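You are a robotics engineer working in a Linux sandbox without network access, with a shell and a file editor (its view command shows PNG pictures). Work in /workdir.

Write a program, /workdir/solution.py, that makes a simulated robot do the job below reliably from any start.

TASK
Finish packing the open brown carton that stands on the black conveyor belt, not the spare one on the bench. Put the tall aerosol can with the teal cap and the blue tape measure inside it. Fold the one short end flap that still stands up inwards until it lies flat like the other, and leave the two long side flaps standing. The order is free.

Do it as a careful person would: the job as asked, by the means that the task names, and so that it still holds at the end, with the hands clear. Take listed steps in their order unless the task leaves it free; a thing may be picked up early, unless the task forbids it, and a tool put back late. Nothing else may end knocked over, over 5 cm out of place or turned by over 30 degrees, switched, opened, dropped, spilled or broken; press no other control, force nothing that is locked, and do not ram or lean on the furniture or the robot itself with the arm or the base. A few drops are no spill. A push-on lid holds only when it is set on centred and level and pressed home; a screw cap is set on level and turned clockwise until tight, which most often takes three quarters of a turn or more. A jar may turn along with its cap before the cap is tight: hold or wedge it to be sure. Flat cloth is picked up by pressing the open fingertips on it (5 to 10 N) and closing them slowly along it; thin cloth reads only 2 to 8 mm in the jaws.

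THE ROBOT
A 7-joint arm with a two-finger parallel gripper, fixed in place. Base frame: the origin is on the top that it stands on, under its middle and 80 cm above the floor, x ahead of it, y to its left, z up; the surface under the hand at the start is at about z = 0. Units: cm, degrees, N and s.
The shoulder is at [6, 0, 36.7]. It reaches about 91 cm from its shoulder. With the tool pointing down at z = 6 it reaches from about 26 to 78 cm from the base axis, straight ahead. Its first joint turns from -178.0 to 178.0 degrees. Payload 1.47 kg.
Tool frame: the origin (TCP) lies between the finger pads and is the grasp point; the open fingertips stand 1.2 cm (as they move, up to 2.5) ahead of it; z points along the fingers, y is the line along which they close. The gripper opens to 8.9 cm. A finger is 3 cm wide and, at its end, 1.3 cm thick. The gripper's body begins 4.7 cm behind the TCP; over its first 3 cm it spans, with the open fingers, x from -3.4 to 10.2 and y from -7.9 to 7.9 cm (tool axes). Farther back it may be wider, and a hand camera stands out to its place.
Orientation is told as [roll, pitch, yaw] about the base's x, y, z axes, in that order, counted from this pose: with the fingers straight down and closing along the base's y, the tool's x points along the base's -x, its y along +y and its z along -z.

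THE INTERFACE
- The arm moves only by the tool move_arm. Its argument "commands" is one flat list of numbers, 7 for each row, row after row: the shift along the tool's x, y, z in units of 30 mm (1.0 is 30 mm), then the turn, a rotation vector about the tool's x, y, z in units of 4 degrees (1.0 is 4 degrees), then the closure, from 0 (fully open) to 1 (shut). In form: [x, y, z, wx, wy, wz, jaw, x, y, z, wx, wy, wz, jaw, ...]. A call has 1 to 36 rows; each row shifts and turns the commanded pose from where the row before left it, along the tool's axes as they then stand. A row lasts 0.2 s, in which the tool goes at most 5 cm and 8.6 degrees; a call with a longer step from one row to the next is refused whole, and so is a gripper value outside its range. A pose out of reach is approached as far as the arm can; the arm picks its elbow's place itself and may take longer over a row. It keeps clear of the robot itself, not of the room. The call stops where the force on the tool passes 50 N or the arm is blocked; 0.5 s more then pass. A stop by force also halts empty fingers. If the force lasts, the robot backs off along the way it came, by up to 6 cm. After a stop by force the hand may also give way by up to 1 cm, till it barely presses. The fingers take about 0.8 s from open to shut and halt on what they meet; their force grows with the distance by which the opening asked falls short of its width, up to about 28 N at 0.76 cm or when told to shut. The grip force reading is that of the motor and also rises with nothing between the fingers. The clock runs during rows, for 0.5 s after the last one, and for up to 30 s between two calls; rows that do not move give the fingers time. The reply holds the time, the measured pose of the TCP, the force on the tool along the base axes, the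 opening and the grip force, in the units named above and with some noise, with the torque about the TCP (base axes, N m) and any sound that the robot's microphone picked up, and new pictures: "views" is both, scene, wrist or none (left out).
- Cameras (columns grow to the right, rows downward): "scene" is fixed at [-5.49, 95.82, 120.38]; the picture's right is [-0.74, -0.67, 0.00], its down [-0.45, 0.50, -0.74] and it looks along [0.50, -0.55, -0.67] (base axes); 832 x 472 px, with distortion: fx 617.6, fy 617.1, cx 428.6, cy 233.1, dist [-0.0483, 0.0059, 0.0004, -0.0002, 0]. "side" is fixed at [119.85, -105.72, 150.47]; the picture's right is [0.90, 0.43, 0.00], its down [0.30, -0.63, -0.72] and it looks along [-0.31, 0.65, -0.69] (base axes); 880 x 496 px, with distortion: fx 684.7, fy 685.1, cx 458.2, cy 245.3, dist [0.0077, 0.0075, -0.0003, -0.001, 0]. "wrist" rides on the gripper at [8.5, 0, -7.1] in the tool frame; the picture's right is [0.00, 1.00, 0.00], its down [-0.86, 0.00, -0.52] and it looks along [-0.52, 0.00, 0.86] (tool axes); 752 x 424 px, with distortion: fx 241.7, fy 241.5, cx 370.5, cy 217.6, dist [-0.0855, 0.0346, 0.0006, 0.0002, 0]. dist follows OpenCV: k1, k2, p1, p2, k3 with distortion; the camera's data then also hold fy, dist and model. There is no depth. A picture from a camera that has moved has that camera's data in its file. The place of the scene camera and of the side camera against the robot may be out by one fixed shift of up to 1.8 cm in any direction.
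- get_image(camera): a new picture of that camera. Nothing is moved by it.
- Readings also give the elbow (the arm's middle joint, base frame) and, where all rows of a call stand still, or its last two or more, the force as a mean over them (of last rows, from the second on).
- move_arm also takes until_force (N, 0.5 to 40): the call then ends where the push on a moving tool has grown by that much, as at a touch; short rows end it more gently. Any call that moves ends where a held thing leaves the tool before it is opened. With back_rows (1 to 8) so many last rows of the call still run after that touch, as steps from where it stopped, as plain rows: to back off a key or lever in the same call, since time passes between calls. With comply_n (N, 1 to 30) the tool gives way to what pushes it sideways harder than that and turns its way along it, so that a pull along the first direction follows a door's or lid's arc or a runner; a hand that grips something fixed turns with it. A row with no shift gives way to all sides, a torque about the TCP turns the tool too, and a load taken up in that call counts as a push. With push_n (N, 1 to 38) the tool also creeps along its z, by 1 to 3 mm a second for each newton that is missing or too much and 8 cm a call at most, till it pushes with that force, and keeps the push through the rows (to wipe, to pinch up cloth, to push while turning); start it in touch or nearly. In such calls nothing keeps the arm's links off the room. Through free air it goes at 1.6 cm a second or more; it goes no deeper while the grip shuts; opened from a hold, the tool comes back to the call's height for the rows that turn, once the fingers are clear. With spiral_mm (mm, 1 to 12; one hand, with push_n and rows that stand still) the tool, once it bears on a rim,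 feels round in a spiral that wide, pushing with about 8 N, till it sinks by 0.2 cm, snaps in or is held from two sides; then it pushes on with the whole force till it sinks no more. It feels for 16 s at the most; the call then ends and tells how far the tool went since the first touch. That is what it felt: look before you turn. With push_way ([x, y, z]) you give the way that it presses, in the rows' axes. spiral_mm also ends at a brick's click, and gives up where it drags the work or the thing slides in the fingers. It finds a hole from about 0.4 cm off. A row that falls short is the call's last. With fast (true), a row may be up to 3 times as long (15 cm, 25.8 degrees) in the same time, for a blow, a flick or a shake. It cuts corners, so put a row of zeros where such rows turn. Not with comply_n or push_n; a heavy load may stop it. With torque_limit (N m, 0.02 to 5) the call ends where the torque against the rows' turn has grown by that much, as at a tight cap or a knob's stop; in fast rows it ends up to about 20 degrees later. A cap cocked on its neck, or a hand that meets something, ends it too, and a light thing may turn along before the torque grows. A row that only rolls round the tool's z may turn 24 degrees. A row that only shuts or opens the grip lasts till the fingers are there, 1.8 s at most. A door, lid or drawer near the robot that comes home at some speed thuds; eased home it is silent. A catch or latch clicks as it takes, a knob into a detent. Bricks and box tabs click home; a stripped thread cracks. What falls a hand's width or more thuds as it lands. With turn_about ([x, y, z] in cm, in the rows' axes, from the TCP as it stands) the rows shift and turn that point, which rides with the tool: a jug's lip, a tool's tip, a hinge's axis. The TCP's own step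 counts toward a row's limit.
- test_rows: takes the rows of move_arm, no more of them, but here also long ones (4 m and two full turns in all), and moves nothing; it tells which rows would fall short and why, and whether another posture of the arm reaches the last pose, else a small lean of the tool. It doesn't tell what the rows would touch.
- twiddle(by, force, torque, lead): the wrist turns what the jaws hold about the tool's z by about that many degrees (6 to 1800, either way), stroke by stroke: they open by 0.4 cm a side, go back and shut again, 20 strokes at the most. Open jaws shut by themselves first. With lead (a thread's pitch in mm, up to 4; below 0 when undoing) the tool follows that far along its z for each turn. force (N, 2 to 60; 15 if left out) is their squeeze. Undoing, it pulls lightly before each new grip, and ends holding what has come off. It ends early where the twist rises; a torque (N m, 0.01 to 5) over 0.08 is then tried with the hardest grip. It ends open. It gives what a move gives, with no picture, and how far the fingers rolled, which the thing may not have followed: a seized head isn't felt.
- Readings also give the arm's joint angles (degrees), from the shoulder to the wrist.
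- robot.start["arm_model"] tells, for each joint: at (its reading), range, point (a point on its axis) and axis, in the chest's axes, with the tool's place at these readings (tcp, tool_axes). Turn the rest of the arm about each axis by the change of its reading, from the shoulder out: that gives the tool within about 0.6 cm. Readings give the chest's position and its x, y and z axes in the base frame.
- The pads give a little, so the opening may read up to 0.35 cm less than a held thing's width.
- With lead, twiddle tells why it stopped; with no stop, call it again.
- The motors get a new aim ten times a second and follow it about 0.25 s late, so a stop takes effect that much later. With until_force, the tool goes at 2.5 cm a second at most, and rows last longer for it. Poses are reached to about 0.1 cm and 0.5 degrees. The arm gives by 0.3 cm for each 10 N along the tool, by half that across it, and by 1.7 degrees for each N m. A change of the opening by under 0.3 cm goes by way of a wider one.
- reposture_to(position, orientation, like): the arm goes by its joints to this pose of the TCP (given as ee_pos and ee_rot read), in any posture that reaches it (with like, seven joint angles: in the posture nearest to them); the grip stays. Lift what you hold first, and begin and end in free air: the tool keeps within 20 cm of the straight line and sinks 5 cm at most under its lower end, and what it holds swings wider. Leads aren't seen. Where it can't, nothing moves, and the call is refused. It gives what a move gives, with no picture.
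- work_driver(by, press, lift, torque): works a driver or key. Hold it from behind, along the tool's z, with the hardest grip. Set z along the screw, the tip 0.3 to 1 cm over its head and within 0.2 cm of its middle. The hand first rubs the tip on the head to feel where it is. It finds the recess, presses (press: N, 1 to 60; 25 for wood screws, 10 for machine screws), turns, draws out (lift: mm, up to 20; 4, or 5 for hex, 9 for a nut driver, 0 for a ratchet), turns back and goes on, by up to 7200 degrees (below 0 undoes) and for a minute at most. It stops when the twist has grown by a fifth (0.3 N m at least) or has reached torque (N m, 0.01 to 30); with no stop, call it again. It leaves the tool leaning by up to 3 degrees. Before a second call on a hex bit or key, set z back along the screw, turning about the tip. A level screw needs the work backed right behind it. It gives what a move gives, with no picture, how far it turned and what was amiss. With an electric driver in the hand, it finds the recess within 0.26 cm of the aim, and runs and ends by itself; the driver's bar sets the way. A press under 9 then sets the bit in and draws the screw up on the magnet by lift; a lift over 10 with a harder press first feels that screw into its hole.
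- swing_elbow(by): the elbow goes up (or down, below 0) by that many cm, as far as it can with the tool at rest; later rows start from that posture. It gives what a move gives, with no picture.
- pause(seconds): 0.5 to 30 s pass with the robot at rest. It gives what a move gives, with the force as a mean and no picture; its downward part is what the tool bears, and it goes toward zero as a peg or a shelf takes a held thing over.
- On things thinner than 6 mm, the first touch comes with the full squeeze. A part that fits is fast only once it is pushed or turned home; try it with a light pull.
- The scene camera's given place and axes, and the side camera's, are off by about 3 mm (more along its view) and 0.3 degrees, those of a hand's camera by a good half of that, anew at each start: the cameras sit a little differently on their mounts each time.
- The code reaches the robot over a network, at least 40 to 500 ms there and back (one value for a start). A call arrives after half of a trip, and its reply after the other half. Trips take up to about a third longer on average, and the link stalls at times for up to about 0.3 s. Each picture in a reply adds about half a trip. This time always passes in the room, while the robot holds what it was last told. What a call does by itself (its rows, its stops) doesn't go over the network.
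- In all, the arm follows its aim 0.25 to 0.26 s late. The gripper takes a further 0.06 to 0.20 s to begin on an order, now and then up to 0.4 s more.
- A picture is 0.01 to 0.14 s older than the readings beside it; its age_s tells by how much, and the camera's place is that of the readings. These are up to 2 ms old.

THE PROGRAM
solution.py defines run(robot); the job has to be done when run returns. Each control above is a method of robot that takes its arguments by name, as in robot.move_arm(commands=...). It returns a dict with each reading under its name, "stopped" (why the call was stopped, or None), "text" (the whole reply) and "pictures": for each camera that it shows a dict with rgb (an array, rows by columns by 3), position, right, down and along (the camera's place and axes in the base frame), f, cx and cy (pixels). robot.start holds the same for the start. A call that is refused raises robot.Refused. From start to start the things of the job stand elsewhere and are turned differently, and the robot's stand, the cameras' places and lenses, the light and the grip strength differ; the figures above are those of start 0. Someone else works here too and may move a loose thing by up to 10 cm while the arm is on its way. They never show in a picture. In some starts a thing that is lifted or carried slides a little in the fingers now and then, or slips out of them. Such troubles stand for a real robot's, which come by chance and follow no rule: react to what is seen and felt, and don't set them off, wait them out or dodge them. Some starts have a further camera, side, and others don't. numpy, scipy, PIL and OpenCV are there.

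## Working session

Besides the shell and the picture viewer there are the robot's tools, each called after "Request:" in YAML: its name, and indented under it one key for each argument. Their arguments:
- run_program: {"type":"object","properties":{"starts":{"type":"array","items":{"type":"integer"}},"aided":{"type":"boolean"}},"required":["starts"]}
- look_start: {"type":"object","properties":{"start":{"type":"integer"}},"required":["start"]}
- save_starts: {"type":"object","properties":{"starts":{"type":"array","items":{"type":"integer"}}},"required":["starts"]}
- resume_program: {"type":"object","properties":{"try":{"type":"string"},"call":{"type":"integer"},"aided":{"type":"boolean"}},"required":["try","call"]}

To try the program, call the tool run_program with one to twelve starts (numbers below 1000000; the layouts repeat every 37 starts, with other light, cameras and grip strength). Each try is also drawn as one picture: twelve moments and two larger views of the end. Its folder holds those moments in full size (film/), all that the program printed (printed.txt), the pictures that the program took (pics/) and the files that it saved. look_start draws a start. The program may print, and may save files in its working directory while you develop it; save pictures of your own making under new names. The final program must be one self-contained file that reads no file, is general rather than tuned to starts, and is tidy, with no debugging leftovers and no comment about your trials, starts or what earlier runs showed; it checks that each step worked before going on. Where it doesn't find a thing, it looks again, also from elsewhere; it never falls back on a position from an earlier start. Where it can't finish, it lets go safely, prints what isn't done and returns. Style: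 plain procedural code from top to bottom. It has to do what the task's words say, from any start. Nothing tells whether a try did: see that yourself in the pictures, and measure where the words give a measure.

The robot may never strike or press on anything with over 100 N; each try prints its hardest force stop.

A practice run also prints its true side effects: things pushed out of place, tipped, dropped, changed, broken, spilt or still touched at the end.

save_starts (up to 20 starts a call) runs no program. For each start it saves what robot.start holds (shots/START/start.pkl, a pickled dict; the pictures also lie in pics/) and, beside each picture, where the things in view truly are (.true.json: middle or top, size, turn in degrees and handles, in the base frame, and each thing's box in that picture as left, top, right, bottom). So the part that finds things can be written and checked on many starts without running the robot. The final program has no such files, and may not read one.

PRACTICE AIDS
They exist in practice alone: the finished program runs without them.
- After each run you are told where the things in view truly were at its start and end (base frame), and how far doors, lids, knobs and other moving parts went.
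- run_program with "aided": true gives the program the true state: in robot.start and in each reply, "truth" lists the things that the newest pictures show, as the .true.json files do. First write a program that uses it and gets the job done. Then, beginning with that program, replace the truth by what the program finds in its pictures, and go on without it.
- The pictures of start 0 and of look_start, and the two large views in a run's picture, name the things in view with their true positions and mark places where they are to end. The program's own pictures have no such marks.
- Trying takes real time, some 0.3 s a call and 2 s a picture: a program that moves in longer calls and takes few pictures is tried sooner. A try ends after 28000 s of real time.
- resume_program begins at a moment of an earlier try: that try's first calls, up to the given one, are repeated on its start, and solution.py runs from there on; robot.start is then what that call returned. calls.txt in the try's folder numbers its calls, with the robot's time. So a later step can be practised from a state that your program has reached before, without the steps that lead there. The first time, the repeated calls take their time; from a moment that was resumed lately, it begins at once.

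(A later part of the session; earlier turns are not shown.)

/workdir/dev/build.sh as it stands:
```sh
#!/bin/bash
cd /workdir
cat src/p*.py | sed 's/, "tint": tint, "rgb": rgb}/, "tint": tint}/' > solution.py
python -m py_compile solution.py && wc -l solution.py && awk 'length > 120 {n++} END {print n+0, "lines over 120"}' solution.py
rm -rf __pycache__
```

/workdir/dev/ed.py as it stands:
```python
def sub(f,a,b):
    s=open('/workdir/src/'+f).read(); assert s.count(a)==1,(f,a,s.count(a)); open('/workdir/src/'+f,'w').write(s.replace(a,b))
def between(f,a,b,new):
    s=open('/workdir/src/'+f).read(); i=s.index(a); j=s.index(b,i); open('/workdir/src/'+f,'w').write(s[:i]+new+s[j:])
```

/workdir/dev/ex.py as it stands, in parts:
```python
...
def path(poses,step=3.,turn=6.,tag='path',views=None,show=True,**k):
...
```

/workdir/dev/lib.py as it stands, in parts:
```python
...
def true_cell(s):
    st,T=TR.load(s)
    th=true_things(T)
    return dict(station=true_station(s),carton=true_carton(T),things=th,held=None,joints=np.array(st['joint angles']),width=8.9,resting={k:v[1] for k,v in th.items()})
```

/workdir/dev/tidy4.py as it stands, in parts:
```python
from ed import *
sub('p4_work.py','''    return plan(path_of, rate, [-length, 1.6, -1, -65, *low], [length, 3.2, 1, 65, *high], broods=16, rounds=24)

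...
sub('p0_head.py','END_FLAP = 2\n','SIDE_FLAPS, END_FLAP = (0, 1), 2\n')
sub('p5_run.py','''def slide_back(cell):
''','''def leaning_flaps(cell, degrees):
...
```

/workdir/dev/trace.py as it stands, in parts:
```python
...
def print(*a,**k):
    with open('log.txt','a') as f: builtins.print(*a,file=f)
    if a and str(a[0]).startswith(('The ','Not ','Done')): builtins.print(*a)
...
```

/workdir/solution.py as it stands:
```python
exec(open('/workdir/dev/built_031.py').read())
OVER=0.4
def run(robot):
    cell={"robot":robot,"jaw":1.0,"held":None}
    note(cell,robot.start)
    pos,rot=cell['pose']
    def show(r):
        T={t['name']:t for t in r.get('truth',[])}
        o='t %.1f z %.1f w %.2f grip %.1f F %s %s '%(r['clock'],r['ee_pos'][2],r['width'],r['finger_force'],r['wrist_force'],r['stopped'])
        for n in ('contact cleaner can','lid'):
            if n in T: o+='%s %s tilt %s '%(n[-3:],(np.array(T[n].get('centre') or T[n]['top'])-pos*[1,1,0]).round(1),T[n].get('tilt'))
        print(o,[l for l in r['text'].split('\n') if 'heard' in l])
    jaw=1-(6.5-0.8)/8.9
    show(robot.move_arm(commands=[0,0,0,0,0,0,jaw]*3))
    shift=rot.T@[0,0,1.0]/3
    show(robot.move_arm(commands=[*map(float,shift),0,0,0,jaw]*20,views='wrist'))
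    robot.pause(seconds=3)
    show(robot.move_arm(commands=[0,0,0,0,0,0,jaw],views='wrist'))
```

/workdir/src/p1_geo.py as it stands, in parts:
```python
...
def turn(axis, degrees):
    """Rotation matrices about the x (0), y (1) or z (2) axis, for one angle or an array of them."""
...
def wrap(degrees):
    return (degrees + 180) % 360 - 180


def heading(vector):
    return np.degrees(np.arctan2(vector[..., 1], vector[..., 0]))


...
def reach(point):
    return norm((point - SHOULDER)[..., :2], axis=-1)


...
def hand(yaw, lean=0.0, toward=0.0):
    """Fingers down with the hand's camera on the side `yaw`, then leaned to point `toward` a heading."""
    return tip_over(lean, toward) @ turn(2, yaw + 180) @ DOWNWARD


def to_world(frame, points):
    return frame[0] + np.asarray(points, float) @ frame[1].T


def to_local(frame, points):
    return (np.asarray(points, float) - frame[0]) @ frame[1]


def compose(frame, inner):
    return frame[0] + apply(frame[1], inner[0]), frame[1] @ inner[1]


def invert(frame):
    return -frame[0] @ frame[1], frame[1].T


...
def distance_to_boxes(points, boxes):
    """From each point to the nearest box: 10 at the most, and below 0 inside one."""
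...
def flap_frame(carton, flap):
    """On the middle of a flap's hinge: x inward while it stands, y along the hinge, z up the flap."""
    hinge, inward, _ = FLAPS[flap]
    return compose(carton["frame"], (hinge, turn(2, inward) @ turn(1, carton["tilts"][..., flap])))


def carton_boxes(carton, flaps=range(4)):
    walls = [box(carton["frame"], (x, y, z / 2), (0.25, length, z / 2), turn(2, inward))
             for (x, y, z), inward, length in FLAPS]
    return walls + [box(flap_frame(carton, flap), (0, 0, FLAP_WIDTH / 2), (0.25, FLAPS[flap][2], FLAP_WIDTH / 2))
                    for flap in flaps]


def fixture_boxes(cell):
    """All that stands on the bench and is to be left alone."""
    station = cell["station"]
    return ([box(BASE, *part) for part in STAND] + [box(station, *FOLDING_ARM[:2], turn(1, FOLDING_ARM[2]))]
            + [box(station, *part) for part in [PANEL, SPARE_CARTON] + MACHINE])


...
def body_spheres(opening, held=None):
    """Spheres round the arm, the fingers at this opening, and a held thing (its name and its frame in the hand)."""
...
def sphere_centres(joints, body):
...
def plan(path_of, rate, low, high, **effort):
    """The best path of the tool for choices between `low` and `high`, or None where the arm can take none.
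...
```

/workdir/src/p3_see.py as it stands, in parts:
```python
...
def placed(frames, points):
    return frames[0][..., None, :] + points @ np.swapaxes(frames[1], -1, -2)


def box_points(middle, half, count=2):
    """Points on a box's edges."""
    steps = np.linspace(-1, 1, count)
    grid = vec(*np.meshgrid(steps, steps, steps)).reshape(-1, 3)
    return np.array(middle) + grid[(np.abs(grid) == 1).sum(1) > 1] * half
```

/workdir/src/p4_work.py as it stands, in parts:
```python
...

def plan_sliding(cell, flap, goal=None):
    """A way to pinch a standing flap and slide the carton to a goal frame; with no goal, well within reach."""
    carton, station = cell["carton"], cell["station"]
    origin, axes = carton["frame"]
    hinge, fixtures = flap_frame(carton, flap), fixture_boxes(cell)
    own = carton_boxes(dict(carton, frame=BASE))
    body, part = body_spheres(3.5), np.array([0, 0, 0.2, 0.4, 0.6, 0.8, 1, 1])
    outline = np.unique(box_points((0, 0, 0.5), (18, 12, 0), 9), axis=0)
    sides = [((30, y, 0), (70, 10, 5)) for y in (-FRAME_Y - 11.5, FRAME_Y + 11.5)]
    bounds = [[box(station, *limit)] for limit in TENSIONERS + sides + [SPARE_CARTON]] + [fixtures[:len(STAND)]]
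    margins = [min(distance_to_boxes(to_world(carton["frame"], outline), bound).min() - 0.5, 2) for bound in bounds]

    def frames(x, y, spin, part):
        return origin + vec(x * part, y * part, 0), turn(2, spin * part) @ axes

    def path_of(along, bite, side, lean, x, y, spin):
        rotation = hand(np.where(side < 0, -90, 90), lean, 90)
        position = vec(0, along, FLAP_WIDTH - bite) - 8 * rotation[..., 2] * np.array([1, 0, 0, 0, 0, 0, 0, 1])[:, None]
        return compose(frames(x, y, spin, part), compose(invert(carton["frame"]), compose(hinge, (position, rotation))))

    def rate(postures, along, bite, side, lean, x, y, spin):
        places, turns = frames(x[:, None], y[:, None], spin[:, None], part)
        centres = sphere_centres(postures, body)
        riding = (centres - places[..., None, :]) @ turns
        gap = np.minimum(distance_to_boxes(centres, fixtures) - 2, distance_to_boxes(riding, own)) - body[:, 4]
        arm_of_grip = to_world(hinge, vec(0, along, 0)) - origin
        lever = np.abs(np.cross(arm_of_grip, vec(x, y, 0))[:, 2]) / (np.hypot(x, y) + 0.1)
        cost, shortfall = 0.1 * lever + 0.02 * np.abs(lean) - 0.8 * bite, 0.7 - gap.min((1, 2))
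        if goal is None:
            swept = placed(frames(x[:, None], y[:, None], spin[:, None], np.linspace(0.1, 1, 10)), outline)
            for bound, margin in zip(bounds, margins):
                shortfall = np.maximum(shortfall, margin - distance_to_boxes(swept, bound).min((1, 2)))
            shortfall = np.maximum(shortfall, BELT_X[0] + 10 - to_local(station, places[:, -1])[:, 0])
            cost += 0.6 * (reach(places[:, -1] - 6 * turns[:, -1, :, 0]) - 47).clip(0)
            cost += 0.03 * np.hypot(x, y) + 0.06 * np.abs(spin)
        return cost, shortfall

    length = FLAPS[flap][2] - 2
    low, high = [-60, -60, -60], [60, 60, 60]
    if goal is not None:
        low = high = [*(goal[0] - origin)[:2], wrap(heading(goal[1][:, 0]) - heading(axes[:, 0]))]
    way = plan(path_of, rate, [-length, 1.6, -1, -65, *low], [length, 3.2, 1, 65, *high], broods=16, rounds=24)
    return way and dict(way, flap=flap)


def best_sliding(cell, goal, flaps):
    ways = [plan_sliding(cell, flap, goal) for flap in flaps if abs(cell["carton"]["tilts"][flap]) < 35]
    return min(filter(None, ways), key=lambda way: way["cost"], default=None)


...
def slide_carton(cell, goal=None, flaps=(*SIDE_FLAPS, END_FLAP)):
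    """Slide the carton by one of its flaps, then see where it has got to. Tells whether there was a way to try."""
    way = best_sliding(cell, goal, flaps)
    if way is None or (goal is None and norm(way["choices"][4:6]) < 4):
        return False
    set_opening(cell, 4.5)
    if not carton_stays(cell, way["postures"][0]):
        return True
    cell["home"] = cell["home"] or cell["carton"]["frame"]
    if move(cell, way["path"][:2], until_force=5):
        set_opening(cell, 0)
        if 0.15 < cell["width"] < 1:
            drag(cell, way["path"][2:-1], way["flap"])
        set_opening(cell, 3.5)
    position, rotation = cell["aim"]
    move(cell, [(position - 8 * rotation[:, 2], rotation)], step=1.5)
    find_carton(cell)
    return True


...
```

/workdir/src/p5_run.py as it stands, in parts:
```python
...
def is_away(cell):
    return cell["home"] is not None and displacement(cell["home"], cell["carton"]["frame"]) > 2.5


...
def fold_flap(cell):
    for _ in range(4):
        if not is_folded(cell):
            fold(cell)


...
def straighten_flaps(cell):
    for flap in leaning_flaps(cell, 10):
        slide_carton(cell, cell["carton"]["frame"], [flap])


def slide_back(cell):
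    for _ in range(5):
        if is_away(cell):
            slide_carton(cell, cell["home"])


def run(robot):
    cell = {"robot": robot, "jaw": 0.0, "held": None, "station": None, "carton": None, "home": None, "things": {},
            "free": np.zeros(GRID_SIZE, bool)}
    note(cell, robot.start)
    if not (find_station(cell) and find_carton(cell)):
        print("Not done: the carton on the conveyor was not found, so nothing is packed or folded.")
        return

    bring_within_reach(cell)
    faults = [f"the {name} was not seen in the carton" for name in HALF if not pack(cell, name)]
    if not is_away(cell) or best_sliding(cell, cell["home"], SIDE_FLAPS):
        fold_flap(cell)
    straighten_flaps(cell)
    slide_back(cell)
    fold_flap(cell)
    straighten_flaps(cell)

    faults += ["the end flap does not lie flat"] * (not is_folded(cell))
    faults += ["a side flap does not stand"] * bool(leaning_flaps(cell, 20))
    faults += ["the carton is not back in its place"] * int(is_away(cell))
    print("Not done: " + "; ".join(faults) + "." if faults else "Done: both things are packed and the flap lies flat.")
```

Request:
resume_program:
  try: "038_start159"
  call: 142
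  aided: true

```text
start 159: the program ran to its end; ended at 283 s after 4 calls; force stops 0; side effects: carton was pushed out of place; lube/cap was dropped, not set down; picture: runs/042_start159/film.png
truly, at the start (base frame, cm): contact cleaner can middle [53.8, -69.3, 8.1], turned 68.0 degrees; tape measure middle [34.2, -43.1, 3.3], turned 54.0 degrees; trailing flap of the open carton middle [72.1, -13.7, 31.5], turned to 3.0 degrees (shut 90.0, open 0.0)
truly, at the end (base frame, cm): contact cleaner can middle [70.8, -65.0, 3.3], turned -124.0 degrees; tape measure middle [66.7, -5.2, 4.7], turned 115.0 degrees; trailing flap of the open carton middle [63.6, -7.0, 31.5], turned to 3.0 degrees (shut 90.0, open 0.0); lid middle [76.7, -69.1, 3.3], turned -124.0 degrees; start button middle [75.7, -53.7, 6.6], slid to -0.0 (shut 0.0, open 0.5); box of wood screws middle [64.6, -47.1, 2.6], turned -42.0 degrees; stop button middle [79.6, -57.6, 6.6], slid to -0.0 (shut 0.0, open 0.5); reset button middle [83.5, -61.5, 6.6], slid to -0.0 (shut 0.0, open 0.5); light bulb box middle [55.0, -38.3, 5.9], turned -37.0 degrees; jog button middle [87.4, -65.4, 6.6], slid to -0.0 (shut 0.0, open 0.5); main switch middle [82.0, -48.1, 7.2], turned to 90.0 degrees (shut 0.0, open 90.0); box of wood screws middle [71.3, -40.4, 2.6], turned -49.0 degrees; air valve middle [87.7, -53.7, 7.2], turned to 90.0 degrees (shut 0.0, open 90.0); arm button middle [91.2, -69.3, 6.6], slid to -0.0 (shut 0.0, open 0.5); light bulb box middle [48.3, -30.9, 5.9], turned -51.0 degrees
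truly, parts that move: trailing flap of the open carton turns from 90 (shut) to 0 (open) degrees: 3 at the start, 3 to 3 on the way, 3 at the end; front flap of the open carton turns from 90 (shut) to 0 (open) degrees: -2 at the start, -2 to -2 on the way, -2 at the end; start button slides from 0 (shut) to 5 (open) mm: -0 at the start, -0 to -0 on the way, -0 at the end; main switch turns from 0 (shut) to 90 (open) degrees: 90 at the start, 90 to 90 on the way, 90 at the end; stop button slides from 0 (shut) to 5 (open) mm: -0 at the start, -0 to -0 on the way, -0 at the end; reset button slides from 0 (shut) to 5 (open) mm: -0 at the start, -0 to -0 on the way, -0 at the end; air valve turns from 0 (shut) to 90 (open) degrees: 90 at the start, 90 to 90 on the way, 90 at the end; jog button slides from 0 (shut) to 5 (open) mm: -0 at the start, -0 to -0 on the way, -0 at the end
t 275.1 z 16.2 w 6.46 grip 27.8 F [0.5, 0.5, -0.3] None can [-0.   0.2  8.1] tilt 0 lid [-0.1  0.2 15.3] tilt 0  []
t 278.3 z 27.6 w 5.70 grip 0.1 F [0.6, -1.2, -0.1] stopped in row 13: the held thing left the tool; the commanded pose is now the measured one can [13.1 -1.   3.3] tilt 90 lid [19.1 -5.1  3.3] tilt 90  ['heard: thud']
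t 282.8 z 27.5 w 5.70 grip 0.0 F [-0.5, -0.3, -0.1] None can [17.   4.5  3.3] tilt 90 lid [22.9  0.4  3.3] tilt 90  []
```

```bash
cd /workdir; awk '$2>262 && $2<280' runs/030_start93/calls.txt | tr '\n' ';'; echo; grep -n -B1 -A1 "slipped" runs/029_start70/log.txt | cut -c1-200
```

```text
157 264.7 s move_arm;158 265.8 s pause;159 265.9 s get_image;160 270.5 s move_arm;161 272.6 s move_arm;162 276.8 s move_arm;163 278.8 s move_arm;
38-  [209] plan_packing [] -> ('cost -4.5', array([  5.7,   1.9,   0. ,  54.1, -14.6,  38.5,   0. ]))  3s
39:The tape measure slipped out of the fingers.
40-   ! t 215.4 the held thing left the tool; the commanded p at [60.04, -16.34, 39.18] aim [ 60.  -15.   39.7] F [0.1, 2.5, 0.4] w 0.0 ['heard: thud, thud']
--
83-  [722] thing_stays ['can'] -> True at [ 66.8 -20.    8.2] up [0. 0. 1.] err [ 0.  -0.1  0. ] 0 3s
84:The can slipped out of the fingers.
85-   ! t 735.4 stopped in row 14: the held thing left the to at [66.9, -19.96, 27.43] aim [ 66.8 -20.   35. ] F [0.5, 0.3, 1.0] w 0.0 []
```

Request:
resume_program:
  try: "031_start131"
  call: 156
  aided: true

```text
start 131: the program ran to its end; ended at 342 s after 4 calls; force stops 0; side effects: lube/cap on the floor; carton was pushed out of place; lube/cap was pushed out of place; lube/cap came off; lube/cap was dropped, not set down; picture: runs/043_start131/film.png
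truly, at the start (base frame, cm): contact cleaner can middle [88.9, -11.7, 8.1], turned 8.0 degrees; tape measure middle [53.4, -9.6, 3.3], turned -137.0 degrees; trailing flap of the open carton middle [57.8, 45.4, 31.5], turned to 3.0 degrees (shut 90.0, open 0.0)
truly, at the end (base frame, cm): contact cleaner can middle [93.6, 0.0, 3.3], turned -21.0 degrees; tape measure middle [45.7, 49.6, 4.7], turned 25.0 degrees; trailing flap of the open carton middle [48.0, 42.6, 31.5], turned to 3.1 degrees (shut 90.0, open 0.0); box of wood screws middle [79.0, 2.7, 2.6], turned 3.0 degrees; start button middle [91.5, 15.5, 6.6], slid to -0.0 (shut 0.0, open 0.5); light bulb box middle [66.0, 2.2, 5.9], turned 8.0 degrees; stop button middle [97.0, 15.5, 6.6], slid to -0.0 (shut 0.0, open 0.5); box of wood screws middle [79.0, 12.2, 2.6], turned -4.0 degrees; reset button middle [102.5, 15.5, 6.6], slid to -0.0 (shut 0.0, open 0.5); jog button middle [108.0, 15.5, 6.6], slid to -0.0 (shut 0.0, open 0.5); main switch middle [92.0, 24.0, 7.2], turned to 90.0 degrees (shut 0.0, open 90.0); light bulb box middle [56.0, 2.7, 5.9], turned -6.0 degrees; arm button middle [113.5, 15.5, 6.6], slid to -0.0 (shut 0.0, open 0.5); box of wood screws middle [65.0, 12.2, 2.6], turned 2.0 degrees; air valve middle [100.0, 24.0, 7.2], turned to 90.0 degrees (shut 0.0, open 90.0)
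truly, parts that move: trailing flap of the open carton turns from 90 (shut) to 0 (open) degrees: 3 at the start, 3 to 3.1 on the way, 3.1 at the end; front flap of the open carton turns from 90 (shut) to 0 (open) degrees: -2 at the start, -2 to -2 on the way, -2 at the end; start button slides from 0 (shut) to 5 (open) mm: -0 at the start, -0 to -0 on the way, -0 at the end; stop button slides from 0 (shut) to 5 (open) mm: -0 at the start, -0 to -0 on the way, -0 at the end; main switch turns from 0 (shut) to 90 (open) degrees: 90 at the start, 90 to 90 on the way, 90 at the end; reset button slides from 0 (shut) to 5 (open) mm: -0 at the start, -0 to -0 on the way, -0 at the end; air valve turns from 0 (shut) to 90 (open) degrees: 90 at the start, 90 to 90 on the way, 90 at the end; jog button slides from 0 (shut) to 5 (open) mm: -0 at the start, -0 to -0 on the way, -0 at the end
t 333.0 z 16.2 w 6.59 grip 22.0 F [-0.3, -0.6, 1.0] None can [-0.1 -0.1  8.1] tilt 1 lid [-0.  -0.  15.3] tilt 1  []
t 336.8 z 29.7 w 5.64 grip 0.1 F [0.2, 0.1, -0.5] stopped in row 15: the held thing left the tool; the commanded pose is now the measured one can [ 4.5 11.5  3.3] tilt 90  ['heard: pop, thud, thud, thud']
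t 341.9 z 29.6 w 5.64 grip 0.0 F [-0.7, 0.8, 0.0] None can [ 4.5 11.5  3.3] tilt 90  []
```

```bash
cd /workdir/dev; cat > tidy5.py <<'EOF'
from ed import *
between('p4_work.py','def plan_sliding(','def best_sliding(','''def plan_sliding(cell, flap, goal=None):
    """A way to pinch a standing flap and slide the carton well within reach, or as far as it goes toward a goal frame."""
    carton, station = cell["carton"], cell["station"]
    origin, axes = carton["frame"]
    hinge, fixtures = flap_frame(carton, flap), fixture_boxes(cell)
    own = carton_boxes(dict(carton, frame=BASE))
    body, part = body_spheres(3.5), np.array([0, 0, 0.2, 0.4, 0.6, 0.8, 1, 1])
    outline = np.unique(box_points((0, 0, 0.5), (18, 12, 0), 9), axis=0)
    sides = [((30, y, 0), (70, 10, 5)) for y in (-FRAME_Y - 11.5, FRAME_Y + 11.5)]
    bounds = [[box(station, *limit)] for limit in TENSIONERS + sides + [SPARE_CARTON]] + [fixtures[:len(STAND)]]
    margins = [min(distance_to_boxes(to_world(carton["frame"], outline), bound).min() - 0.5, 2) for bound in bounds]

    def frames(x, y, spin, part):
        return origin + vec(x * part, y * part, 0), turn(2, spin * part) @ axes

    def path_of(along, bite, side, lean, x, y, spin, share):
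        rotation = hand(np.where(side < 0, -90, 90), lean, 90)
        position = vec(0, along, FLAP_WIDTH - bite) - 8 * rotation[..., 2] * np.array([1, 0, 0, 0, 0, 0, 0, 1])[:, None]
        on_carton = compose(invert(carton["frame"]), compose(hinge, (position, rotation)))
        return compose(frames(x, y, spin, share * part), on_carton)

    def rate(postures, along, bite, side, lean, x, y, spin, share):
        places, turns = frames(x[:, None], y[:, None], spin[:, None], share[:, None] * part)
        centres = sphere_centres(postures, body)
        riding = (centres - places[..., None, :]) @ turns
        gap = np.minimum(distance_to_boxes(centres, fixtures) - 2, distance_to_boxes(riding, own)) - body[:, 4]
        arm_of_grip, length = to_world(hinge, vec(0, along, 0)) - origin, np.hypot(x, y)
        lever = np.abs(np.cross(arm_of_grip, vec(x, y, 0))[:, 2]) / (length + 0.1)
        cost = 0.1 * lever + 0.02 * np.abs(lean) - 0.8 * bite + 1.5 * (1 - share) * (length + 0.4 * np.abs(spin))
        shortfall = 0.7 - gap.min((1, 2))
        if goal is None:
            swept = placed(frames(x[:, None], y[:, None], spin[:, None], np.linspace(0.1, 1, 10)), outline)
            for bound, margin in zip(bounds, margins):
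                shortfall = np.maximum(shortfall, margin - distance_to_boxes(swept, bound).min((1, 2)))
            shortfall = np.maximum(shortfall, BELT_X[0] + 10 - to_local(station, places[:, -1])[:, 0])
            cost += 0.6 * (reach(places[:, -1] - 6 * turns[:, -1, :, 0]) - 47).clip(0)
            cost += 0.03 * length + 0.06 * np.abs(spin)
        return cost, shortfall

    span = FLAPS[flap][2] - 2
    low, high = [-60, -60, -60, 1], [60, 60, 60, 1]
    if goal is not None:
        change = [*(goal[0] - origin)[:2], wrap(heading(goal[1][:, 0]) - heading(axes[:, 0]))]
        low, high = [*change, 0.4], [*change, 1]
    way = plan(path_of, rate, [-span, 1.6, -1, -65, *low], [span, 3.2, 1, 65, *high], broods=16, rounds=24)
    return way and dict(way, flap=flap, shift=way["choices"][4:6], share=way["choices"][7])


''')
sub('p4_work.py','norm(way["choices"][4:6]) < 4','norm(way["shift"]) < 4')
sub('p4_work.py','''slide the carton well within reach, or as far as it goes toward a goal frame."""''','''slide the carton well within reach, or as near to a goal frame as it gets."""''')
sub('p5_run.py','''    if not is_away(cell) or best_sliding(cell, cell["home"], SIDE_FLAPS):
        fold_flap(cell)
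    straighten_flaps(cell)
    slide_back(cell)
''','''    if not (is_away(cell) and needs_end_flap(cell)):
        fold_flap(cell)
    slide_back(cell)
''')
sub('p5_run.py','''def slide_back(cell):
''','''def needs_end_flap(cell):
    """Whether the side flaps will not do as handles to slide the carton back."""
    way = best_sliding(cell, cell["home"], SIDE_FLAPS)
    return way is None or way["share"] < 0.95


def slide_back(cell):
''')
EOF
python tidy5.py; cat > t10.py <<'EOF'
import sys; sys.path.insert(0,'/workdir/dev')
from lib import *
def job(a):
    s,now,tilts,home,seed=a
    import lib; lib.RANDOM=np.random.default_rng(seed)
    cell=true_cell(s); cell['things']={}; st=cell['station']
    F=lambda p:compose(st,((p[0],p[1],0),turn(2,p[2])))
    cell['carton']={'frame':F(now),'tilts':np.array(tilts,float)}; t=time.time()
    o=f'{s} {now} {tilts}: '
    for k in (0,1):
        w=plan_sliding(cell,k,F(home)); o+=f" | {w and (round(float(w['cost']),1),w['choices'][:4],round(float(w['share']),2))}"
    return o+' %.0fs'%(time.time()-t)
if __name__=='__main__':
    from multiprocessing import Pool
    L=[(23,(-.2,-3.2,0),t,(31.1,-.3,-38),k) for t in ([-3,1.9,94],[-3,-2,90],[-3,-18,90],[-3,6,90]) for k in (0,1)]
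    L+=[(30,(-.6,-4.8,4),[-3,2,90],(42.1,-6.8,-15),0),(0,(13.5,-.3,61),[2,-2,90],(36.8,-1.6,60),0),(2,(.4,-2.5,162),[2,-2,90],(28.2,-4.2,147),0),(20,(.9,2.8,17),[2,-2,90],(25.3,2.6,45),0)]
    for o in Pool(2).imap(job,L): print(o,flush=True)
EOF
export OMP_NUM_THREADS=1 OPENBLAS_NUM_THREADS=1; python t10.py | sed 's/array//g'
```

```text
multiprocessing.pool.RemoteTraceback: 
"""
Traceback (most recent call last):
  File "/workdir/dev/t10.py", line 11, in job
    w=plan_sliding(cell,k,F(home)); o+=f" | {w and (round(float(w['cost']),1),w['choices'][:4],round(float(w['share']),2))}"
  File "/workdir/src/p4_work.py", line 240, in plan_sliding
    own = carton_boxes(dict(carton, frame=BASE))
  File "/workdir/src/p1_geo.py", line 102, in carton_boxes
    return walls + [box(flap_frame(carton, flap), (0, 0, FLAP_WIDTH / 2), (0.25, FLAPS[flap][2], FLAP_WIDTH / 2))
                        ~~~~~~~~~~^^^^^^^^^^^^^^
  File "/workdir/src/p1_geo.py", line 96, in flap_frame
    return compose(carton["frame"], (hinge, turn(2, inward) @ turn(1, carton["tilts"][..., flap])))
                                                                      ~~~~~~~~~~~~~~~^^^^^^^^^^^
IndexError: index 3 is out of bounds for axis 0 with size 3
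"""

The above exception was the direct cause of the following exception:

Traceback (most recent call last):
  File "/workdir/dev/t10.py", line 17, in <module>
    for o in Pool(2).imap(job,L): print(o,flush=True)
             ~~~~~~~~~~~~^^^^^^^
IndexError: index 3 is out of bounds for axis 0 with size 3
```

```bash
cd /workdir/dev; sed -i "s/np.array(tilts,float)/np.array([*tilts,90],float)/" t10.py; export OMP_NUM_THREADS=1 OPENBLAS_NUM_THREADS=1; python t10.py | sed 's/array//g'
```

```text
23 (-0.2, -3.2, 0) [-3, 1.9, 94]:  | None | (0.6, ([ 14.9,   3.2,  -1. , -43.5]), 0.99) 16s
23 (-0.2, -3.2, 0) [-3, 1.9, 94]:  | None | (0.7, ([ 14.3,   2.5,  -0.7, -49.6]), 1.0) 17s
23 (-0.2, -3.2, 0) [-3, -2, 90]:  | None | (-0.7, ([ 15.3,   3.2,  -0.9, -25.2]), 1.0) 14s
23 (-0.2, -3.2, 0) [-3, -2, 90]:  | None | (-0.7, ([ 15.3,   3.2,  -1. , -24.9]), 1.0) 14s
23 (-0.2, -3.2, 0) [-3, -18, 90]:  | None | (-1.5, ([15.8,  3.2,  0.2,  0. ]), 1.0) 13s
23 (-0.2, -3.2, 0) [-3, -18, 90]:  | None | (-1.5, ([15.8,  3.2,  0.7,  0.1]), 1.0) 14s
23 (-0.2, -3.2, 0) [-3, 6, 90]:  | None | (5.5, ([ 14.5,   2.6,  -0.5, -41.4]), 0.92) 13s
23 (-0.2, -3.2, 0) [-3, 6, 90]:  | None | (5.4, ([ 14.7,   2.9,  -0.6, -40.1]), 0.92) 13s
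30 (-0.6, -4.8, 4) [-3, 2, 90]:  | (34.1, ([-9.8,  1.6,  0.1, 33.9]), 0.56) | (-0.8, ([ 15.7,   3.2,   0.4, -18.7]), 1.0) 6s
0 (13.5, -0.3, 61) [2, -2, 90]:  | (-1.6, ([-12.7,   3.2,   0.3,  15.9]), 1.0) | (0.6, ([ 15.1,   3.2,  -0.4, -63.9]), 1.0) 7s
2 (0.4, -2.5, 162) [2, -2, 90]:  | (-1.5, ([15.4,  3.2, -0.6, -0.7]), 1.0) | None 7s
20 (0.9, 2.8, 17) [2, -2, 90]:  | (-1.1, ([-11.3,   2.9,   0.6,  20.3]), 1.0) | (-0.6, ([ 15.8,   3.2,  -0.5, -16.9]), 1.0) 6s
```

```bash
cd /workdir; dev/build.sh; awk 'length > 120 {print FILENAME": "FNR": "length}' src/*.py; cd dev; export OMP_NUM_THREADS=1 OPENBLAS_NUM_THREADS=1; cp ../solution.py built_044.py
```

```text
1380 solution.py
0 lines over 120
```

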